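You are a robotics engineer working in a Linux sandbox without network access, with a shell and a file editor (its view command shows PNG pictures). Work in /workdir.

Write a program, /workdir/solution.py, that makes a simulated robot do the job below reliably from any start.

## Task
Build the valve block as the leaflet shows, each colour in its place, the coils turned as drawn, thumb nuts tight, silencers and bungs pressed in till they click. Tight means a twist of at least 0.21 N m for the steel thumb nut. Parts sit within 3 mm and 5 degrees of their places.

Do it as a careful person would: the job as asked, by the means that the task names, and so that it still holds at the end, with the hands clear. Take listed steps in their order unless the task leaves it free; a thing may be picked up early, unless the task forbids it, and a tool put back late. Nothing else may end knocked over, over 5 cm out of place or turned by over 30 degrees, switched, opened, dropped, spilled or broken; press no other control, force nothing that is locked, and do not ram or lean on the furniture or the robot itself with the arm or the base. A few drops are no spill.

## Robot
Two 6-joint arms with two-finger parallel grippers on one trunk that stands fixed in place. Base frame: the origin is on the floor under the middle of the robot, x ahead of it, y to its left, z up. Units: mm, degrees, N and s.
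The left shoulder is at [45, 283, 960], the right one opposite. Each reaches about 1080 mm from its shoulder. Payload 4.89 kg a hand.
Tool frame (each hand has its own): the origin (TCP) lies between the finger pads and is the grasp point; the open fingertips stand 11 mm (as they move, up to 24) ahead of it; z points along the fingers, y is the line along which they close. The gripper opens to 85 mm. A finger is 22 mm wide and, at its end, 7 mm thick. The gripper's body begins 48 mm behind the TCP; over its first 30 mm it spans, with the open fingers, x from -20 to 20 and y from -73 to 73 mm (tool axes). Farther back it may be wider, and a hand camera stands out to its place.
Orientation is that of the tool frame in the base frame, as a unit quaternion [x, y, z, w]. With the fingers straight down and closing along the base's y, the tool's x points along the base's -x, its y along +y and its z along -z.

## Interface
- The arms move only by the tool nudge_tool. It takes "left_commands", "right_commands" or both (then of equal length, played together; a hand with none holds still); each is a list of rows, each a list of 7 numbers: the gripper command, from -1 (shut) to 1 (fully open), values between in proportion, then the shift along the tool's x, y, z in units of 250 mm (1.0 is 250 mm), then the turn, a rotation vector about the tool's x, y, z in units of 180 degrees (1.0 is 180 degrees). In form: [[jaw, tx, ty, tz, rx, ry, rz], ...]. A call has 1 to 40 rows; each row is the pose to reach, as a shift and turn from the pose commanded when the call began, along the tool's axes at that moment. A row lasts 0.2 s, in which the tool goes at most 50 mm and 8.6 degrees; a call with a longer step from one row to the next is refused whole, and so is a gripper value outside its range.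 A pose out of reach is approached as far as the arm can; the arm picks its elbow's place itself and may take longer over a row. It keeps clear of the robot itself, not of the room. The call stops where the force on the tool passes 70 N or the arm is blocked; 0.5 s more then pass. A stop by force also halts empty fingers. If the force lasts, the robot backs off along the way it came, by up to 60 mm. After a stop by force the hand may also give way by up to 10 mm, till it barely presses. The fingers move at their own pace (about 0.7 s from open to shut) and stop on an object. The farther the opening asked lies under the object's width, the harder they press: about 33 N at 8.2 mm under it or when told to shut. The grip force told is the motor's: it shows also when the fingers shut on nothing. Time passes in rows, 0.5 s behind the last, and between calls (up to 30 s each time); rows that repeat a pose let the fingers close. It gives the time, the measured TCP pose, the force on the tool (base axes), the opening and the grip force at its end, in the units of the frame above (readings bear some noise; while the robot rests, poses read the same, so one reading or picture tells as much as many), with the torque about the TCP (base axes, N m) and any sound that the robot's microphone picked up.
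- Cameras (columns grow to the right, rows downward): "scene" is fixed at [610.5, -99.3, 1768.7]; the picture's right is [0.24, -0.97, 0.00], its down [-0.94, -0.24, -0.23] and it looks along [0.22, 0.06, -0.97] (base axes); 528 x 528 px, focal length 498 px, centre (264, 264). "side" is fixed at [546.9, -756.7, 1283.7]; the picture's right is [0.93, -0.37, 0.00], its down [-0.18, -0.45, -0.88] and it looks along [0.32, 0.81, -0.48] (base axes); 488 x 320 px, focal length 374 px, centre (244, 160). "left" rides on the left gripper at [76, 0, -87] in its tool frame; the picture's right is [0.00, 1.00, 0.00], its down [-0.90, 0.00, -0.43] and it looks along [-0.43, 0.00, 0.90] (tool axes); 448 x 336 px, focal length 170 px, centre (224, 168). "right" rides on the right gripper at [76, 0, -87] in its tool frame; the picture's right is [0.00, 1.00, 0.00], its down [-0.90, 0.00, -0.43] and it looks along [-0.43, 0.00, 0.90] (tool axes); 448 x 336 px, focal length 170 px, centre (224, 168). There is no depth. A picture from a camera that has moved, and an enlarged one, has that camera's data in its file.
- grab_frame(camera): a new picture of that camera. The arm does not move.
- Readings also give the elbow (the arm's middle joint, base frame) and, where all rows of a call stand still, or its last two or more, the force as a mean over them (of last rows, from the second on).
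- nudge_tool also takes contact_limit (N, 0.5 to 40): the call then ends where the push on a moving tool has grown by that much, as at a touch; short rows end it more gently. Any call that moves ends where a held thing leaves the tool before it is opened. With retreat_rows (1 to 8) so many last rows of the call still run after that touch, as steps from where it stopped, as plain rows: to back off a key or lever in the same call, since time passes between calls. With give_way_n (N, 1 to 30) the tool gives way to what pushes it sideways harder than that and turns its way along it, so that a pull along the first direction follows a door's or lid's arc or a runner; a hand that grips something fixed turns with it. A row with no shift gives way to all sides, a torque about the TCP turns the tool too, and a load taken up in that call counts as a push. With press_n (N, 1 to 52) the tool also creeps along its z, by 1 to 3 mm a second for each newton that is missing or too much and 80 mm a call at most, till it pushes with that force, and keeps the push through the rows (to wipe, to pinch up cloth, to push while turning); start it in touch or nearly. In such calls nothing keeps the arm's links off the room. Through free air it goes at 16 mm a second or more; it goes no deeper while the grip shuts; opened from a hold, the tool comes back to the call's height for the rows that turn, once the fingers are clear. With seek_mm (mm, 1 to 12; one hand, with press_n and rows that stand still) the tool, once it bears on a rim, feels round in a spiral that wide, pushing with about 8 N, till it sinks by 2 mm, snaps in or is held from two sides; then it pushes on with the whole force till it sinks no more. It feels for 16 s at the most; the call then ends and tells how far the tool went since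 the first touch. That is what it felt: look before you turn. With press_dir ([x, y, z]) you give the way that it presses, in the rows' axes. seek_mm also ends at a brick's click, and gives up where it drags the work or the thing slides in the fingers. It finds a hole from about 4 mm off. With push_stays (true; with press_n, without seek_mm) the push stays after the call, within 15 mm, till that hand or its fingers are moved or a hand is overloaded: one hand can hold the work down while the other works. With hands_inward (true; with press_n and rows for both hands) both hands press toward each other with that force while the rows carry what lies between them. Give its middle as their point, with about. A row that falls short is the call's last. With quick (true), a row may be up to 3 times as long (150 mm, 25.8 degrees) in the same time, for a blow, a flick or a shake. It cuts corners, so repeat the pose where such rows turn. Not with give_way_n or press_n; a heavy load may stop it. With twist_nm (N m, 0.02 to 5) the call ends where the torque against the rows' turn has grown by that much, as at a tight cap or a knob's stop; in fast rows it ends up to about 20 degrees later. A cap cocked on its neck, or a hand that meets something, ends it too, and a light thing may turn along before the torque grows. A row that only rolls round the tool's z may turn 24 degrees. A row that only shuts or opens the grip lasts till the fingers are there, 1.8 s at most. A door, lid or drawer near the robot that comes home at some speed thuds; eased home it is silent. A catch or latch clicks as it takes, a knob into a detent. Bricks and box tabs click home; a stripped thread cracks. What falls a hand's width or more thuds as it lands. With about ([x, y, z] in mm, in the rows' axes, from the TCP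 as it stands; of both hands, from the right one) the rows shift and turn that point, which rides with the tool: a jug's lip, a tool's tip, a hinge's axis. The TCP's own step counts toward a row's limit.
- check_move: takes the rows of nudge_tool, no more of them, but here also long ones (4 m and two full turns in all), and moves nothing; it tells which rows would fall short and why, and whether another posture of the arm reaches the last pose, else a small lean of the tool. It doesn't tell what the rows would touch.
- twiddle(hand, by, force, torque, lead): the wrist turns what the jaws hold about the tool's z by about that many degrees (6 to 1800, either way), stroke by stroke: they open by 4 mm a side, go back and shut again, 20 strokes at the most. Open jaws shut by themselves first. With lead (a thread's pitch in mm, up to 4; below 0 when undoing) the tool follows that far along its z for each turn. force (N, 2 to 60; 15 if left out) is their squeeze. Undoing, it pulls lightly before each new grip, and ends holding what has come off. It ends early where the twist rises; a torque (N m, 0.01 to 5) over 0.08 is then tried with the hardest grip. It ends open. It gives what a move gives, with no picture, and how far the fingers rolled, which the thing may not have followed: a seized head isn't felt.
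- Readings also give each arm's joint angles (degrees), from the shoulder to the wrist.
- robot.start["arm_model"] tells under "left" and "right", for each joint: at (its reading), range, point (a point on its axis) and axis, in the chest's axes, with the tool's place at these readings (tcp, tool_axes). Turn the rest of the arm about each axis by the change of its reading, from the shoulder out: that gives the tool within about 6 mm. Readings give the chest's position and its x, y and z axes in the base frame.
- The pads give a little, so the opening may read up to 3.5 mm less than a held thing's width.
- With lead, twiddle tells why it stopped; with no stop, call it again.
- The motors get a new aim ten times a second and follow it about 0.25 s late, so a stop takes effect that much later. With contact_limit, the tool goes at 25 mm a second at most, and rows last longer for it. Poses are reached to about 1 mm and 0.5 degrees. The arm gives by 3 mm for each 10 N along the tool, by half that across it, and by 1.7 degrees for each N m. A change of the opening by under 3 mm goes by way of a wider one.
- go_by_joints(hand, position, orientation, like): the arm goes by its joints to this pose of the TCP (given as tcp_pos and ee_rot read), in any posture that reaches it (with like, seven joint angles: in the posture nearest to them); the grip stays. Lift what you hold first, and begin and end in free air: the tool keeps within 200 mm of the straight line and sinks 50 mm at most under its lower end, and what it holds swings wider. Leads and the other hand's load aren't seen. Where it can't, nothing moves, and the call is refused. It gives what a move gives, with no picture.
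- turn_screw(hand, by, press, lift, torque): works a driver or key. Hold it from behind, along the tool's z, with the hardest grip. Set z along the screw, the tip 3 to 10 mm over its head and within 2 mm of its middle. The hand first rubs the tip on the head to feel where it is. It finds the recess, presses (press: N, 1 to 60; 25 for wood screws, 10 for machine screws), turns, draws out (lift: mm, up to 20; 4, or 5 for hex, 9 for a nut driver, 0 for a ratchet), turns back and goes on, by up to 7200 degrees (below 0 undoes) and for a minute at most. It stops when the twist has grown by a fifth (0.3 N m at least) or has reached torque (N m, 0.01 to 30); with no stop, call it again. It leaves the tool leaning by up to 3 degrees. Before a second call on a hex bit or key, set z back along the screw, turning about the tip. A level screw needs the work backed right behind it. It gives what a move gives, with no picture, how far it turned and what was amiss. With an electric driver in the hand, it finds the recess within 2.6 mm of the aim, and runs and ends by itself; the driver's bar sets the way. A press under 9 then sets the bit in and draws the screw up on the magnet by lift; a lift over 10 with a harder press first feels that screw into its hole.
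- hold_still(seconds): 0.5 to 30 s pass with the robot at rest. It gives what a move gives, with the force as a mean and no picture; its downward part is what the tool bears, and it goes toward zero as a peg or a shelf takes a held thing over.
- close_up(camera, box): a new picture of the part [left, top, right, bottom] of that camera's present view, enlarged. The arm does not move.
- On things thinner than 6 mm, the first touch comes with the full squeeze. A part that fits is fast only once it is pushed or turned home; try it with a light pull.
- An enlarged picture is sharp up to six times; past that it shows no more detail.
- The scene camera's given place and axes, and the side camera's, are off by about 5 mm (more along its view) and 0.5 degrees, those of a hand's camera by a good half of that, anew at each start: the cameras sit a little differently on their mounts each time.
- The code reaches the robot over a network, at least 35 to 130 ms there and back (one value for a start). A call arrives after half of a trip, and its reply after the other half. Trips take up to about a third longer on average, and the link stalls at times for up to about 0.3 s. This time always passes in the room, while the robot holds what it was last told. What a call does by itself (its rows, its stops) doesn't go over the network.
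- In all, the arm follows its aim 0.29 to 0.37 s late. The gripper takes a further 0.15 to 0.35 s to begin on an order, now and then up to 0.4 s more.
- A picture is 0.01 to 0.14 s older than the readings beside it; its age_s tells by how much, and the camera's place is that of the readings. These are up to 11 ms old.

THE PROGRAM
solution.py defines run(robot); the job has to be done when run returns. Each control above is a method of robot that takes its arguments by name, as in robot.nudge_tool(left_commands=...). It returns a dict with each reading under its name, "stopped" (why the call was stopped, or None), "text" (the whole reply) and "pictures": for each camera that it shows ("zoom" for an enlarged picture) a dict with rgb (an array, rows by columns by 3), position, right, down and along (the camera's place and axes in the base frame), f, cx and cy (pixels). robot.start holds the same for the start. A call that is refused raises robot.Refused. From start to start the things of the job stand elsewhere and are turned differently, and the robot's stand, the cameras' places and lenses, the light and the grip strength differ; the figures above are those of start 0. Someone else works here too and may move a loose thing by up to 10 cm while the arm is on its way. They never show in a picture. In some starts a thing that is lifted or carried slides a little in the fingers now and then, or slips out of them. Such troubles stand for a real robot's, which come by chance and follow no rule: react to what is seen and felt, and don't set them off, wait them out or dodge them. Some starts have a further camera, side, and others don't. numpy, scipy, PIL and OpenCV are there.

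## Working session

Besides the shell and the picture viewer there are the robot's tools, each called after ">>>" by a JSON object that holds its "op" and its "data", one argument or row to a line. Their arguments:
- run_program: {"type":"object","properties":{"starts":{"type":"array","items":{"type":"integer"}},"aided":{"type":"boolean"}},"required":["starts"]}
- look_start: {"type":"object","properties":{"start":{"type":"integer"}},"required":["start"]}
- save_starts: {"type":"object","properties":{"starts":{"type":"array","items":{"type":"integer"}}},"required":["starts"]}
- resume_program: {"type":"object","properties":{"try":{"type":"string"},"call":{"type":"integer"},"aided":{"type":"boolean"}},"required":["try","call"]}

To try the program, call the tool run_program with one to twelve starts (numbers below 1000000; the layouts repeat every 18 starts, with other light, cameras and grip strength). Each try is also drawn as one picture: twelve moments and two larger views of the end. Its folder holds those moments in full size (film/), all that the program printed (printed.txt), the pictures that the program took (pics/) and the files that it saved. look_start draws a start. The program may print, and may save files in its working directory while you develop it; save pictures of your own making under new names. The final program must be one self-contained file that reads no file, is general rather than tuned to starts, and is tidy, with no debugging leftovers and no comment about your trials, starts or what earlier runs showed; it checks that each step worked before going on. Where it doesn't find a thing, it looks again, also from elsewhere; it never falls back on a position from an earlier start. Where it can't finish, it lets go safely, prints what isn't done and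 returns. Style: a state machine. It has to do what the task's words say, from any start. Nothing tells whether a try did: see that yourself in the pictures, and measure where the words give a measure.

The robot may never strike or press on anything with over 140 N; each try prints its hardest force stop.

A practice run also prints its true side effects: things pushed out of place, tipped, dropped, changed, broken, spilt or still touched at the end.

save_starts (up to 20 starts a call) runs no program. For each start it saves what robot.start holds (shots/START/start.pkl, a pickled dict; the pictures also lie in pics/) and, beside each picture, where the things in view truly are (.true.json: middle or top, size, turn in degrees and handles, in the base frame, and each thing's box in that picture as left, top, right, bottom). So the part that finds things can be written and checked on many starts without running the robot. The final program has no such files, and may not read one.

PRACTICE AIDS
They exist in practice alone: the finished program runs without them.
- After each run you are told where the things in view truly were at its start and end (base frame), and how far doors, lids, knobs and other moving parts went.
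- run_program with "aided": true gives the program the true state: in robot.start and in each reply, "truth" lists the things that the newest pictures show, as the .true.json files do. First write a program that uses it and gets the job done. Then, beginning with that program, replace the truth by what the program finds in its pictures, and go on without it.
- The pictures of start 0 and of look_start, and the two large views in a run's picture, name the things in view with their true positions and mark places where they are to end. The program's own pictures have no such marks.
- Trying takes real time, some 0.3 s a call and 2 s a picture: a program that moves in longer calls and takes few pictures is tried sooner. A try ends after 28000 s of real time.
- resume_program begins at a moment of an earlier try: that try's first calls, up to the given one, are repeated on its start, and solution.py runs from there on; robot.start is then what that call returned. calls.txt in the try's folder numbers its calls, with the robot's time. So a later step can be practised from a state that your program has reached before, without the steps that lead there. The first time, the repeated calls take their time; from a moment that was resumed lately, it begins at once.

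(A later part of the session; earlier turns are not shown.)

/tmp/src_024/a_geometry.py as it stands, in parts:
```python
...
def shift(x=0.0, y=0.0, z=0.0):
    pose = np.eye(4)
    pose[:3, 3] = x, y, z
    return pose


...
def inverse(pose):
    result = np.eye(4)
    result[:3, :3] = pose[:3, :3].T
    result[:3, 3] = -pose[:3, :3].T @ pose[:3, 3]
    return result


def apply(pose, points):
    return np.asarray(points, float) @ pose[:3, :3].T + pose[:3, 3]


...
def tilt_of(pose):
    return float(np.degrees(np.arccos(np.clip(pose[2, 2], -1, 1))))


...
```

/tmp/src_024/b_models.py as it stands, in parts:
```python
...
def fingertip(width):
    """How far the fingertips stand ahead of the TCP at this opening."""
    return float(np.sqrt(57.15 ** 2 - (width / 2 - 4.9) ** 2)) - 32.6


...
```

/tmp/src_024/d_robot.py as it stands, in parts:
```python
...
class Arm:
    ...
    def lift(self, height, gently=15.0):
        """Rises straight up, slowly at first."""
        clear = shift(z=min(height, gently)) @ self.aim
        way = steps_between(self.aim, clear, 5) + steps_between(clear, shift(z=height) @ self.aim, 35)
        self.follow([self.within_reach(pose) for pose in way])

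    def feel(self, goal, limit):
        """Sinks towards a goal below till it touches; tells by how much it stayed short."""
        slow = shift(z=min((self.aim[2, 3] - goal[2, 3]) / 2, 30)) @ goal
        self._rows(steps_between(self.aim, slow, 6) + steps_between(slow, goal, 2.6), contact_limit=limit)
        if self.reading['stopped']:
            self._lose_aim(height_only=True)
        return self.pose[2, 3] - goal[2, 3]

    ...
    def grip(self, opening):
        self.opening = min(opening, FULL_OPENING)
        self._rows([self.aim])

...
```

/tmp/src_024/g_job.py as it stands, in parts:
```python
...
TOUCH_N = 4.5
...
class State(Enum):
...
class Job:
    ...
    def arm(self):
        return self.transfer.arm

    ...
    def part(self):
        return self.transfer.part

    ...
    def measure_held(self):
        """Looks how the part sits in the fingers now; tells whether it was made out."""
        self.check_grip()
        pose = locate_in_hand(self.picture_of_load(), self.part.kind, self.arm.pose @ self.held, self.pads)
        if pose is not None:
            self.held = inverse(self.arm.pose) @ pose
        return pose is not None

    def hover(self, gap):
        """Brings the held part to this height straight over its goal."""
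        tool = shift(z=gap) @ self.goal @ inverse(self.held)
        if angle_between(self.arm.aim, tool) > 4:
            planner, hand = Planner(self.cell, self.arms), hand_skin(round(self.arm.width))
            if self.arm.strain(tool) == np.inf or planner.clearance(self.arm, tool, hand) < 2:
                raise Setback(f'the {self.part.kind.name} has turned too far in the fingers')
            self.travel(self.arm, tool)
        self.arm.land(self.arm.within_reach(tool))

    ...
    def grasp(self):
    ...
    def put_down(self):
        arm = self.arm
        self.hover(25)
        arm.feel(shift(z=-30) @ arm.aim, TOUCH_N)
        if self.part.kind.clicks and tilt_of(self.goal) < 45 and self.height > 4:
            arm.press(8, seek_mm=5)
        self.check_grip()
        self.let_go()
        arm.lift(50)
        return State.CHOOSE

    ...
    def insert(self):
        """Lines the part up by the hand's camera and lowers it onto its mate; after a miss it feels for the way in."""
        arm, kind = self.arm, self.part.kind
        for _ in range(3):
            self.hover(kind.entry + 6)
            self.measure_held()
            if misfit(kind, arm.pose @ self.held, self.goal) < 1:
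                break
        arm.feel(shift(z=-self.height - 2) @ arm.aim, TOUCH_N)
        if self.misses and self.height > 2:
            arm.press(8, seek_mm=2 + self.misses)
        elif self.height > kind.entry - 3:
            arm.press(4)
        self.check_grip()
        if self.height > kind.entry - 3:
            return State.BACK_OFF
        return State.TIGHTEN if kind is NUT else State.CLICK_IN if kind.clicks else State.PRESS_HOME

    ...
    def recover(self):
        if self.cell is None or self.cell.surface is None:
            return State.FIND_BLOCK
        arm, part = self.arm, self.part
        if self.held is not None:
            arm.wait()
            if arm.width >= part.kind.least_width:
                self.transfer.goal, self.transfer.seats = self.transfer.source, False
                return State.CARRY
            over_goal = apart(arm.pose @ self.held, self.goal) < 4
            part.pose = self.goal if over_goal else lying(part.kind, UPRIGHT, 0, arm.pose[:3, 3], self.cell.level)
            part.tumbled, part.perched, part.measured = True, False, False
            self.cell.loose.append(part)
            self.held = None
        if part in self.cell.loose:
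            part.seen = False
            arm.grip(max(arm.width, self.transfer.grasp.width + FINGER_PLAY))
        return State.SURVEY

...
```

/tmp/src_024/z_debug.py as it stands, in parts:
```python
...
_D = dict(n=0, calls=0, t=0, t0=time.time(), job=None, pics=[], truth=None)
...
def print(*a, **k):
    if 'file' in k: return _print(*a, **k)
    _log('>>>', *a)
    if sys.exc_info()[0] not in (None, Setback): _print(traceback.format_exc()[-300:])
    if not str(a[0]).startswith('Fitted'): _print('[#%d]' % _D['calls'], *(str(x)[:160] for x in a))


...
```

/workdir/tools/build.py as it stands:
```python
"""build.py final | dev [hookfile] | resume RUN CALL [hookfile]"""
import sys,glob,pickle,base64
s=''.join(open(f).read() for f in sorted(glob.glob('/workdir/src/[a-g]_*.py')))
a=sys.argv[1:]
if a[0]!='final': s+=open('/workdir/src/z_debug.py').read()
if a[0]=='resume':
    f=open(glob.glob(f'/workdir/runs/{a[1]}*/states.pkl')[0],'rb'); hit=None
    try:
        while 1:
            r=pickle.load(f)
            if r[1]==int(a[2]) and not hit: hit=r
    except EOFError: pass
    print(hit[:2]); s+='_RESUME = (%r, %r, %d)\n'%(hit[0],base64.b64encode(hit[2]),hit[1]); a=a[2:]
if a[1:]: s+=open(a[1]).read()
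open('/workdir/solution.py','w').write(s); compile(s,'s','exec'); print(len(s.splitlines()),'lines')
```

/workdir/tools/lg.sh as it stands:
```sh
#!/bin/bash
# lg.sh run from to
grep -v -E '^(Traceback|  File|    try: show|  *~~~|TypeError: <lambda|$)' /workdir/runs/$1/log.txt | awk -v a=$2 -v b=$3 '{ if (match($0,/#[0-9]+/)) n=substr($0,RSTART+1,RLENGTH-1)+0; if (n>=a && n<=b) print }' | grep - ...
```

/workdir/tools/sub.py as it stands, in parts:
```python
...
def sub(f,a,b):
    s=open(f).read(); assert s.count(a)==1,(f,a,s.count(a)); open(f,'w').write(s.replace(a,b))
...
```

View /tmp/a.png

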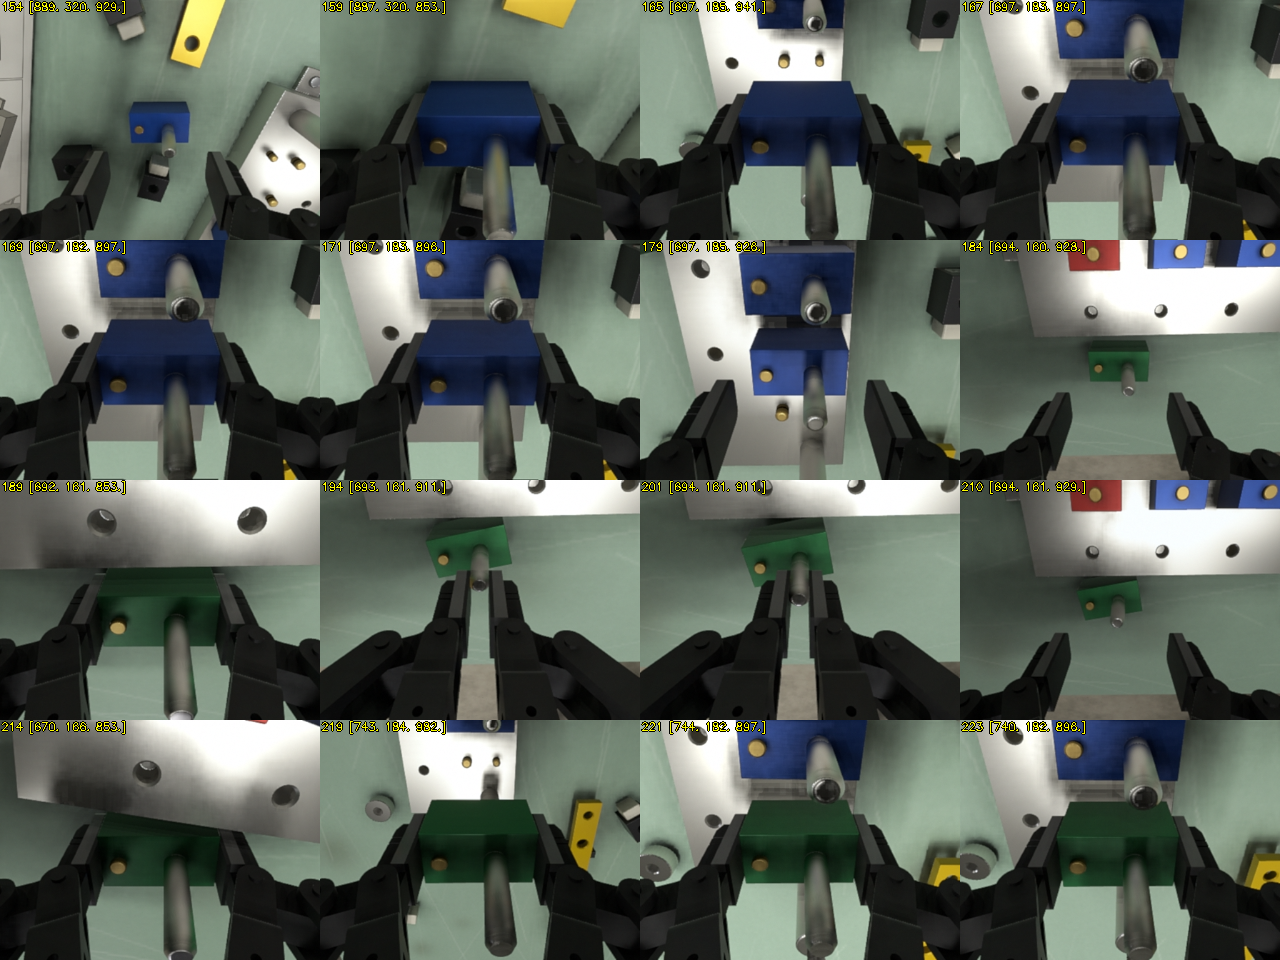

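```bash
cd /workdir && cat > /tmp/e.py <<'EOF'
exec(open('/workdir/tools/sub.py').read())
sub(G,'''            if arm.width >= part.kind.least_width:
''','''            if arm.width >= part.kind.least_width:
                if abs(arm.width - self.transfer.grasp.width) > 5 or not self.measure_held():
                    self.assume_dangling()
''')
sub(G,'''    def hover(self, gap):
''','''    def assume_dangling(self):
        """A part whose place in the fingers is in doubt is taken to hang by its very top."""
        tool, pose = self.arm.pose, self.arm.pose @ self.held
        tips = apply(tool, (0, 0, fingertip(self.arm.width)))
        self.held = inverse(tool) @ shift(z=tips[2] - apply(pose, self.part.kind.corners)[:, 2].max()) @ pose

    def hover(self, gap):
''')
sub(G,'''        arm.feel(shift(z=-30) @ arm.aim, TOUCH_N)
''','''        for _ in range(3):
            if arm.feel(shift(z=-30) @ arm.aim, TOUCH_N) > 2 or arm.reading['stopped']:
                break
''')
EOF
python /tmp/e.py; grep -n -A14 'def put_down' src/g_job.py; grep -h -A4 '^== PUT_DOWN' runs/023_*/log.txt | grep contact_limit | cut -c1-200 | awk '{print /changed by as much/}' | sort | uniq -c
cat > exp/stem.py <<'EOF'
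_H = dict(done=0)
def _hook(job, state):
    if time.time() - _D['t0'] > 1500: return State.DONE
    n = len(job.cell.fitted) if job.cell else 0
    if state is State.CARRY and n < 2 and _H['done'] == n and 'valve' in job.part.kind.name and job.transfer.grasp.width > 20 and tilt_of(job.part.pose) < 5:
        _H['done'] += 1; a = job.arm
        a.grip(job.transfer.grasp.width + 9); a.lift(45); a.grip(0); a.lift(10 + 25 * n)
        print('forced stem catch', a.width); job.setbacks += 1
        return State.RECOVER
    if state is State.INSERT and n == 2:
        print('forced give-up'); return State.WITHDRAW
EOF
python tools/build.py dev exp/stem.py
```

```text
386:    def put_down(self):
387-        arm = self.arm
388-        self.hover(25)
389-        for _ in range(3):
390-            if arm.feel(shift(z=-30) @ arm.aim, TOUCH_N) > 2 or arm.reading['stopped']:
391-                break
392-        if self.part.kind.clicks and tilt_of(self.goal) < 45 and self.height > 4:
393-            arm.press(8, seek_mm=5)
394-        self.check_grip()
395-        self.let_go()
396-        arm.lift(50)
397-        return State.CHOOSE
398-
399-    # -- Fitting it -----------------------------------------------------------
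400-
     26 1
2579 lines
```

>>> {"op": "run_program", "data": {
  "starts": [169,164,174,166],
  "aided": true
}}

```text
start 169: the program ran to its end; ended at 340 s after 197 calls; force stops 0; side effects: none; picture: runs/025_start169/film.png
truly, at the start (base frame, mm): red air valve middle [669.0, 342.0, 774.0], turned 178.0 degrees; solenoid coil middle [1042.0, 72.0, 753.0], turned -12.0 degrees; blue air valve middle [794.0, 7.0, 774.0], turned 143.0 degrees; solenoid coil middle [747.0, 359.0, 753.0], turned -162.0 degrees; blue air valve middle [814.0, 297.0, 774.0], turned -163.0 degrees; solenoid coil middle [751.0, 283.0, 753.0], turned -90.0 degrees; green air valve middle [691.0, 85.0, 774.0], turned -91.0 degrees; solenoid coil middle [893.0, 348.0, 753.0], turned 127.0 degrees; yellow clamp bar middle [990.0, 293.0, 758.0], turned 0.0 degrees; steel thumb nut middle [1066.0, 353.0, 747.0], turned -43.0 degrees; steel thumb nut middle [881.0, 72.0, 747.0], turned 2.0 degrees; bronze silencer middle [431.0, 303.0, 764.0], turned 0.0 degrees; bronze silencer middle [477.0, 303.0, 764.0], turned 0.0 degrees; orange port bung middle [523.0, 303.0, 758.0], turned 0.0 degrees; orange port bung middle [569.0, 303.0, 758.0], turned 0.0 degrees; valve block leaflet middle [749.0, 511.0, 873.0], turned 0.0 degrees
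truly, at the end (base frame, mm): red air valve middle [681.0, 183.0, 804.0], turned 0.0 degrees; solenoid coil middle [1042.0, 72.0, 753.0], turned -12.0 degrees; blue air valve middle [727.0, 183.0, 804.0], turned -1.0 degrees; solenoid coil middle [747.0, 359.0, 753.0], turned -162.0 degrees; blue air valve middle [814.0, 298.0, 774.0], turned -163.0 degrees; solenoid coil middle [751.0, 283.0, 753.0], turned -90.0 degrees; green air valve middle [691.0, 85.0, 774.0], turned -91.0 degrees; solenoid coil middle [893.0, 348.0, 753.0], turned 127.0 degrees; yellow clamp bar middle [990.0, 293.0, 758.0], turned 0.0 degrees; steel thumb nut middle [1066.0, 353.0, 747.0], turned -43.0 degrees; steel thumb nut middle [881.0, 72.0, 747.0], turned 2.0 degrees; bronze silencer middle [431.0, 303.0, 764.0], turned 0.0 degrees; bronze silencer middle [477.0, 303.0, 764.0], turned 0.0 degrees; orange port bung middle [523.0, 303.0, 758.0], turned 0.0 degrees; orange port bung middle [569.0, 303.0, 758.0], turned 0.0 degrees
[#62] forced stem catch 10.0
[#133] forced stem catch 10.1
[#183] forced give-up
[#197] fitted 2 t 340.1 real 405

start 164: the program ran to its end; ended at 286 s after 174 calls; force stops 0; side effects: none; picture: runs/025_start164/film.png
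truly, at the start (base frame, mm): red air valve middle [887.0, 320.0, 774.0], turned -56.0 degrees; solenoid coil middle [936.0, -21.0, 753.0], turned 147.0 degrees; blue air valve middle [685.0, 302.0, 774.0], turned 32.0 degrees; solenoid coil middle [679.0, -3.0, 753.0], turned -133.0 degrees; blue air valve middle [807.0, 155.0, 774.0], turned 105.0 degrees; solenoid coil middle [840.0, -352.0, 753.0], turned 77.0 degrees; green air valve middle [850.0, 229.0, 774.0], turned 99.0 degrees; solenoid coil middle [655.0, -246.0, 753.0], turned -126.0 degrees; yellow clamp bar middle [943.0, -290.0, 758.0], turned -90.0 degrees; steel thumb nut middle [710.0, -133.0, 747.0], turned 98.0 degrees; steel thumb nut middle [854.0, -238.0, 747.0], turned -7.0 degrees; bronze silencer middle [953.0, 269.0, 764.0], turned -90.0 degrees; bronze silencer middle [953.0, 223.0, 764.0], turned -90.0 degrees; orange port bung middle [953.0, 177.0, 758.0], turned -90.0 degrees; orange port bung middle [953.0, 131.0, 758.0], turned -90.0 degrees
truly, at the end (base frame, mm): red air valve middle [833.0, 19.0, 804.0], turned -90.0 degrees; solenoid coil middle [936.0, -21.0, 753.0], turned 147.0 degrees; blue air valve middle [833.0, -27.0, 804.0], turned -90.0 degrees; solenoid coil middle [679.0, -3.0, 753.0], turned -133.0 degrees; blue air valve middle [809.0, 156.0, 774.0], turned 105.0 degrees; solenoid coil middle [840.0, -352.0, 753.0], turned 77.0 degrees; green air valve middle [850.0, 229.0, 774.0], turned 99.0 degrees; solenoid coil middle [655.0, -246.0, 753.0], turned -126.0 degrees; yellow clamp bar middle [943.0, -290.0, 758.0], turned -90.0 degrees; steel thumb nut middle [710.0, -133.0, 747.0], turned 98.0 degrees; steel thumb nut middle [854.0, -238.0, 747.0],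 turned -7.0 degrees; bronze silencer middle [953.0, 269.0, 764.0], turned -90.0 degrees; bronze silencer middle [953.0, 223.0, 764.0], turned -90.0 degrees; orange port bung middle [953.0, 177.0, 758.0], turned -90.0 degrees; orange port bung middle [953.0, 131.0, 758.0], turned -90.0 degrees
[#66] forced stem catch 9.8
[#109] forced stem catch 9.8
[#160] forced give-up
[#174] fitted 2 t 286.2 real 345

start 174: the program ran to its end; ended at 323 s after 191 calls; force stops 0; side effects: none; picture: runs/025_start174/film.png
truly, at the start (base frame, mm): red air valve middle [849.0, -108.0, 774.0], turned 65.0 degrees; solenoid coil middle [968.0, -136.0, 753.0], turned -21.0 degrees; blue air valve middle [655.0, -64.0, 774.0], turned -64.0 degrees; solenoid coil middle [881.0, -204.0, 753.0], turned 45.0 degrees; blue air valve middle [915.0, -25.0, 774.0], turned 15.0 degrees; solenoid coil middle [821.0, -407.0, 753.0], turned 22.0 degrees; green air valve middle [476.0, 27.0, 774.0], turned -53.0 degrees; solenoid coil middle [887.0, -502.0, 753.0], turned -151.0 degrees; yellow clamp bar middle [1049.0, -281.0, 758.0], turned -45.0 degrees; steel thumb nut middle [1010.0, -384.0, 747.0], turned 153.0 degrees; steel thumb nut middle [753.0, -289.0, 747.0], turned -52.0 degrees; bronze silencer middle [660.0, 122.0, 764.0], turned -45.0 degrees; bronze silencer middle [693.0, 89.0, 764.0], turned -45.0 degrees; orange port bung middle [725.0, 57.0, 758.0], turned -45.0 degrees; orange port bung middle [758.0, 24.0, 758.0], turned -45.0 degrees
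truly, at the end (base frame, mm): red air valve middle [753.0, -140.0, 804.0], turned -45.0 degrees; solenoid coil middle [968.0, -136.0, 753.0], turned -21.0 degrees; blue air valve middle [785.0, -172.0, 804.0], turned -45.0 degrees; solenoid coil middle [556.0, -109.0, 753.0], turned 45.0 degrees; blue air valve middle [914.0, -25.0, 774.0], turned 14.0 degrees; solenoid coil middle [821.0, -407.0, 753.0], turned 22.0 degrees; green air valve middle [476.0, 27.0, 774.0], turned -53.0 degrees; solenoid coil middle [887.0, -502.0, 753.0], turned -151.0 degrees; yellow clamp bar middle [1049.0, -281.0, 758.0], turned -45.0 degrees; steel thumb nut middle [1010.0, -384.0, 747.0], turned 153.0 degrees; steel thumb nut middle [753.0, -289.0, 747.0], turned -52.0 degrees; bronze silencer middle [660.0, 122.0, 764.0], turned -45.0 degrees; bronze silencer middle [693.0, 89.0, 764.0], turned -45.0 degrees; orange port bung middle [725.0, 57.0, 758.0], turned -45.0 degrees; orange port bung middle [758.0, 24.0, 758.0], turned -45.0 degrees
[#83] forced stem catch 10.0
[#135] forced stem catch 9.9
[#178] forced give-up
[#191] fitted 2 t 322.5 real 390

start 166: the program ran to its end; ended at 350 s after 200 calls; force stops 0; side effects: none; picture: runs/025_start166/film.png
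truly, at the start (base frame, mm): red air valve middle [847.0, 318.0, 774.0], turned -141.0 degrees; solenoid coil middle [657.0, 45.0, 753.0], turned -100.0 degrees; blue air valve middle [981.0, 40.0, 774.0], turned 24.0 degrees; solenoid coil middle [733.0, 88.0, 753.0], turned -106.0 degrees; blue air valve middle [996.0, -61.0, 774.0], turned 105.0 degrees; solenoid coil middle [847.0, 194.0, 753.0], turned 1.0 degrees; green air valve middle [684.0, 198.0, 774.0], turned 97.0 degrees; solenoid coil middle [754.0, -213.0, 753.0], turned 3.0 degrees; yellow clamp bar middle [943.0, -240.0, 758.0], turned -90.0 degrees; steel thumb nut middle [1001.0, -301.0, 747.0], turned 159.0 degrees; steel thumb nut middle [831.0, -241.0, 747.0], turned -54.0 degrees; bronze silencer middle [953.0, 319.0, 764.0], turned -90.0 degrees; bronze silencer middle [953.0, 273.0, 764.0], turned -90.0 degrees; orange port bung middle [953.0, 227.0, 758.0], turned -90.0 degrees; orange port bung middle [953.0, 181.0, 758.0], turned -90.0 degrees
truly, at the end (base frame, mm): red air valve middle [833.0, 69.0, 804.0], turned -90.0 degrees; solenoid coil middle [657.0, 45.0, 753.0], turned -100.0 degrees; blue air valve middle [833.0, 23.0, 804.0], turned -90.0 degrees; solenoid coil middle [733.0, 88.0, 753.0], turned -106.0 degrees; blue air valve middle [684.0, -49.0, 774.0], turned -179.0 degrees; solenoid coil middle [847.0, 194.0, 753.0], turned 1.0 degrees; green air valve middle [684.0, 198.0, 774.0], turned 97.0 degrees; solenoid coil middle [754.0, -213.0, 753.0], turned 3.0 degrees; yellow clamp bar middle [943.0, -240.0, 758.0], turned -90.0 degrees; steel thumb nut middle [1001.0, -301.0, 747.0], turned 159.0 degrees; steel thumb nut middle [831.0, -241.0, 747.0], turned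 -54.0 degrees; bronze silencer middle [953.0, 319.0, 764.0], turned -90.0 degrees; bronze silencer middle [953.0, 273.0, 764.0], turned -90.0 degrees; orange port bung middle [953.0, 227.0, 758.0], turned -90.0 degrees; orange port bung middle [953.0, 181.0, 758.0], turned -90.0 degrees
[#62] forced stem catch 10.1
[#105] forced stem catch 9.9
[#188] forced give-up
[#200] fitted 2 t 349.6 real 395
```

```bash
cd /workdir; bash tools/lg.sh 025_start169 61 76 150; echo ....; bash tools/lg.sh 025_start174 134 149 150;  echo ....; bash tools/lg.sh 025_start164 160 175 130; grep -h 'left the tool' runs/025_*/log.txt | cut -c1-140
```

```text
 #61 nudge l 1 t108 [668.0,341.6,813.5] F [0.2,-0.8,-0.2] w 10.0 
 #62 nudge l 4 t110 [668.2,341.6,823.7] F [0.3,-0.2,-0.9] w 10.0 
>>> forced stem catch 10.0
== RECOVER #62 t110 real 124
 #63 hold_ r 0 t112 [330.3,-330.1,1060.0] F [-0.6,0.1,0.8] w 85.2 
== CARRY #63 t112 real 127
 #64 nudge l 5 t113 [670.0,341.1,861.4] F [0.2,1.2,-1.7] w 10.0 
 #65 nudge l 1 t114 [669.7,342.0,860.9] F [-0.7,-0.2,-1.2] w 10.0 
 #67 pic left
 truth [669.0,342.0,822.0] 178.0 0 [788.0,856.0]
 held [ 0.4 -0.1 16.4 0. -0.6 0.1] share 0.98 off goal [ 0.2 -0.8 46.3 -0.6 -0. 0. ]
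== PUT_DOWN #67 t115 real 132
 #68 nudge l 3 t117 [668.6,341.1,839.6] F [-0.3,-0.8,-1.3] w 10.0 
 #69 nudge l 9 t119 [669.0,341.1,813.4] F [0.4,0.8,0.6] w 10.0 CL ["stopped in row 9 (left hand): TOUCH
 #70 nudge l 1 t121 [669.0,341.1,813.4] F [0.6,-0.5,-0.6] w 37.0 
 #71 nudge l 5 t122 [670.0,342.2,862.9] F [-0.1,-0.8,0.6] w 37.0 
== CHOOSE #71 t122 real 140
== APPROACH #71 t122 real 143 red valve left w28 tilt 0/0 cost 4.5 [668.6 334.8 740. ] [474.9 25.9 740.2] [ 0. -7. 28.8]
 #72 nudge l 3 t126 [668.5,342.0,843.9] F [-0.2,-1.0,-0.8] w 37.0 
 #73 pic left
 truth [669.0,342.0,774.0] 178.0 0 [740.0,808.0]
 see coil [745. 363.9 753.1] -161.3 tilt 0 0.86 0.77 True
 see red valve [668.8 340.8 755. ] 177.5 tilt 0 0.96 0.97 True
== GRASP #73 t126 real 150 red valve left w28 tilt 0/0 cost 4.5 [668.5 333.8 740. ] [474.9 25.9 740.2] [ 0. -7. 28.8]
 #74 nudge l 3 t130 [669.3,340.6,839.3] F [-0.5,-0.2,-0.8] w 37.0 
 #75 nudge l 19 t135 [669.0,341.6,769.2] F [0.0,-0.3,0.0] w 37.0 CL 
 #76 nudge l 1 t137 [669.0,341.6,769.2] F [1.1,-0.2,0.1] w 28.1 
....
 #134 nudge r 1 t228 [654.7,-63.1,810.8] F [0.5,0.0,0.6] w 9.9 
 #135 nudge r 5 t230 [654.6,-63.2,846.5] F [-0.2,-0.1,-0.6] w 9.9 
>>> forced stem catch 9.9
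== RECOVER #135 t230 real 280
 #136 hold_ r 0 t232 [654.6,-63.2,846.1] F [0.0,-0.3,-1.9] w 9.9 
== CARRY #136 t232 real 282
 #137 nudge r 4 t233 [654.5,-63.1,859.6] F [-0.5,0.0,-0.7] w 9.9 
 #138 nudge r 1 t234 [654.2,-62.2,859.6] F [-0.2,0.5,-1.6] w 9.9 
 #140 pic right
 truth [648.0,-66.0,823.0] -64.0 0 [789.0,857.0]
 held NONE
== PUT_DOWN #140 t235 real 287
 #141 nudge r 3 t238 [653.8,-62.6,857.0] F [0.4,0.0,-0.5] w 9.9 
 #142 nudge r 9 t240 [654.2,-62.6,826.5] F [0.7,-0.9,-0.9] w 9.9 CL 
 #143 nudge r 9 t242 [654.1,-62.4,810.7] F [0.5,-0.1,0.8] w 9.9 CL ["stopped in row 6 (right hand): TOUCH
 #144 nudge r 1 t244 [653.6,-63.2,810.7] F [0.2,-0.3,0.3] w 59.3 
 #145 nudge r 6 t246 [653.7,-63.2,860.4] F [-0.8,-0.4,-0.2] w 59.5 
== CHOOSE #145 t246 real 296
== APPROACH #145 t246 real 297 blue valve right w50 tilt 0/0 cost 0.0 [660.9 -60.1 740.2] [ 789.6 -166.5 770.2] [-0. -7. 25.9]
 #146 nudge r 3 t248 [654.3,-63.6,840.6] F [0.2,0.3,1.4] w 59.4 
 #147 pic right
 truth [648.0,-67.0,774.0] -64.0 0 [740.0,808.0]
 see blue valve [648. -65.7 755.2] -63.7 tilt 0 0.82 0.96 True
== GRASP #147 t248 real 300 blue valve right w50 tilt 0/0 cost 0.0 [654.3 -62.6 740.2] [ 789.6 -166.5 770.2] [-0. -7. 25.9]
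 #148 nudge r 3 t250 [647.9,-65.8,835.5] F [-0.1,1.4,0.1] w 59.4 
 #149 nudge r 19 t255 [648.3,-65.7,766.1] F [0.1,0.5,0.7] w 59.4 CL 
....
 #160 pic left
 truth [833.0,-76.0,893.0] -90.0 0 [859.0,927.0]
 held [-0.7 0.2 -1.5 -0. -0.5 -0. ] share 0.79 off goal [ 1.2 0.1 87.7 0.2 0.5 -0.4]
== INSERT #160 t260 real 313
>>> forced give-up
== WITHDRAW #160 t260 real 313
 #161 hold_ r 0 t262 [330.1,-330.4,1060.1] F [0.6,-0.6,0.1] w 85.2 
 #162 pic left
 truth [833.0,-76.0,893.0] -90.0 0 [859.0,927.0]
 held [-0. 0.1 -0. 0. 0. 0. ] share 0.80 off goal [ 1.2 0.2 87.6 0.2 0.5 -0.3]
 #163 nudge l 2 t263 [833.0,-74.1,885.3] F [0.7,0.2,-1.0] w 50.2 
 #164 nudge l 20 t268 [716.2,63.5,827.9] F [0.2,0.7,-1.2] w 50.2 
 #165 nudge l 11 t271 [808.5,152.9,795.5] F [0.8,-0.4,-1.0] w 50.2 
 #167 pic left
 truth [808.0,155.0,804.0] 105.0 0 [769.0,838.0]
 held [ 1.2 -0.1 -0. 0. -0. 0.3] share 0.69 off goal [-0.9 0.5 28.3 -0. 0.2 0.4]
 #168 nudge l 3 t274 [808.6,154.0,792.4] F [-0.4,0.2,-1.3] w 50.2 
 #169 nudge l 9 t276 [809.1,154.4,765.9] F [-0.2,-0.4,-0.2] w 50.2 CL ["stopped in row 9 (left hand): TOUCH
 #170 nudge l 1 t277 [809.0,154.4,765.9] F [-0.1,0.3,-0.6] w 60.0 
 #171 nudge l 4 t279 [809.0,154.0,815.9] F [-1.1,-0.6,0.9] w 60.0 
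 #172 nudge l 6 t281 [808.9,153.9,887.0] F [0.5,1.5,0.4] w 60.0 
 #173 nudge l 18 t285 [329.3,329.2,1059.5] F [0.1,-0.8,0.3] w 60.0 
>>> fitted 2 t 286.2 real 345
```

```bash
cd /workdir && python tools/build.py final && cp solution.py /tmp/final_026.py && python -c "print([s%18 for s in (13016,14025,15017,16031,17022,18015,19033,20012,21016,22013,23004,24021)])"
```

```text
2434 lines
[2, 3, 5, 11, 12, 15, 7, 14, 10, 17, 0, 9]
```

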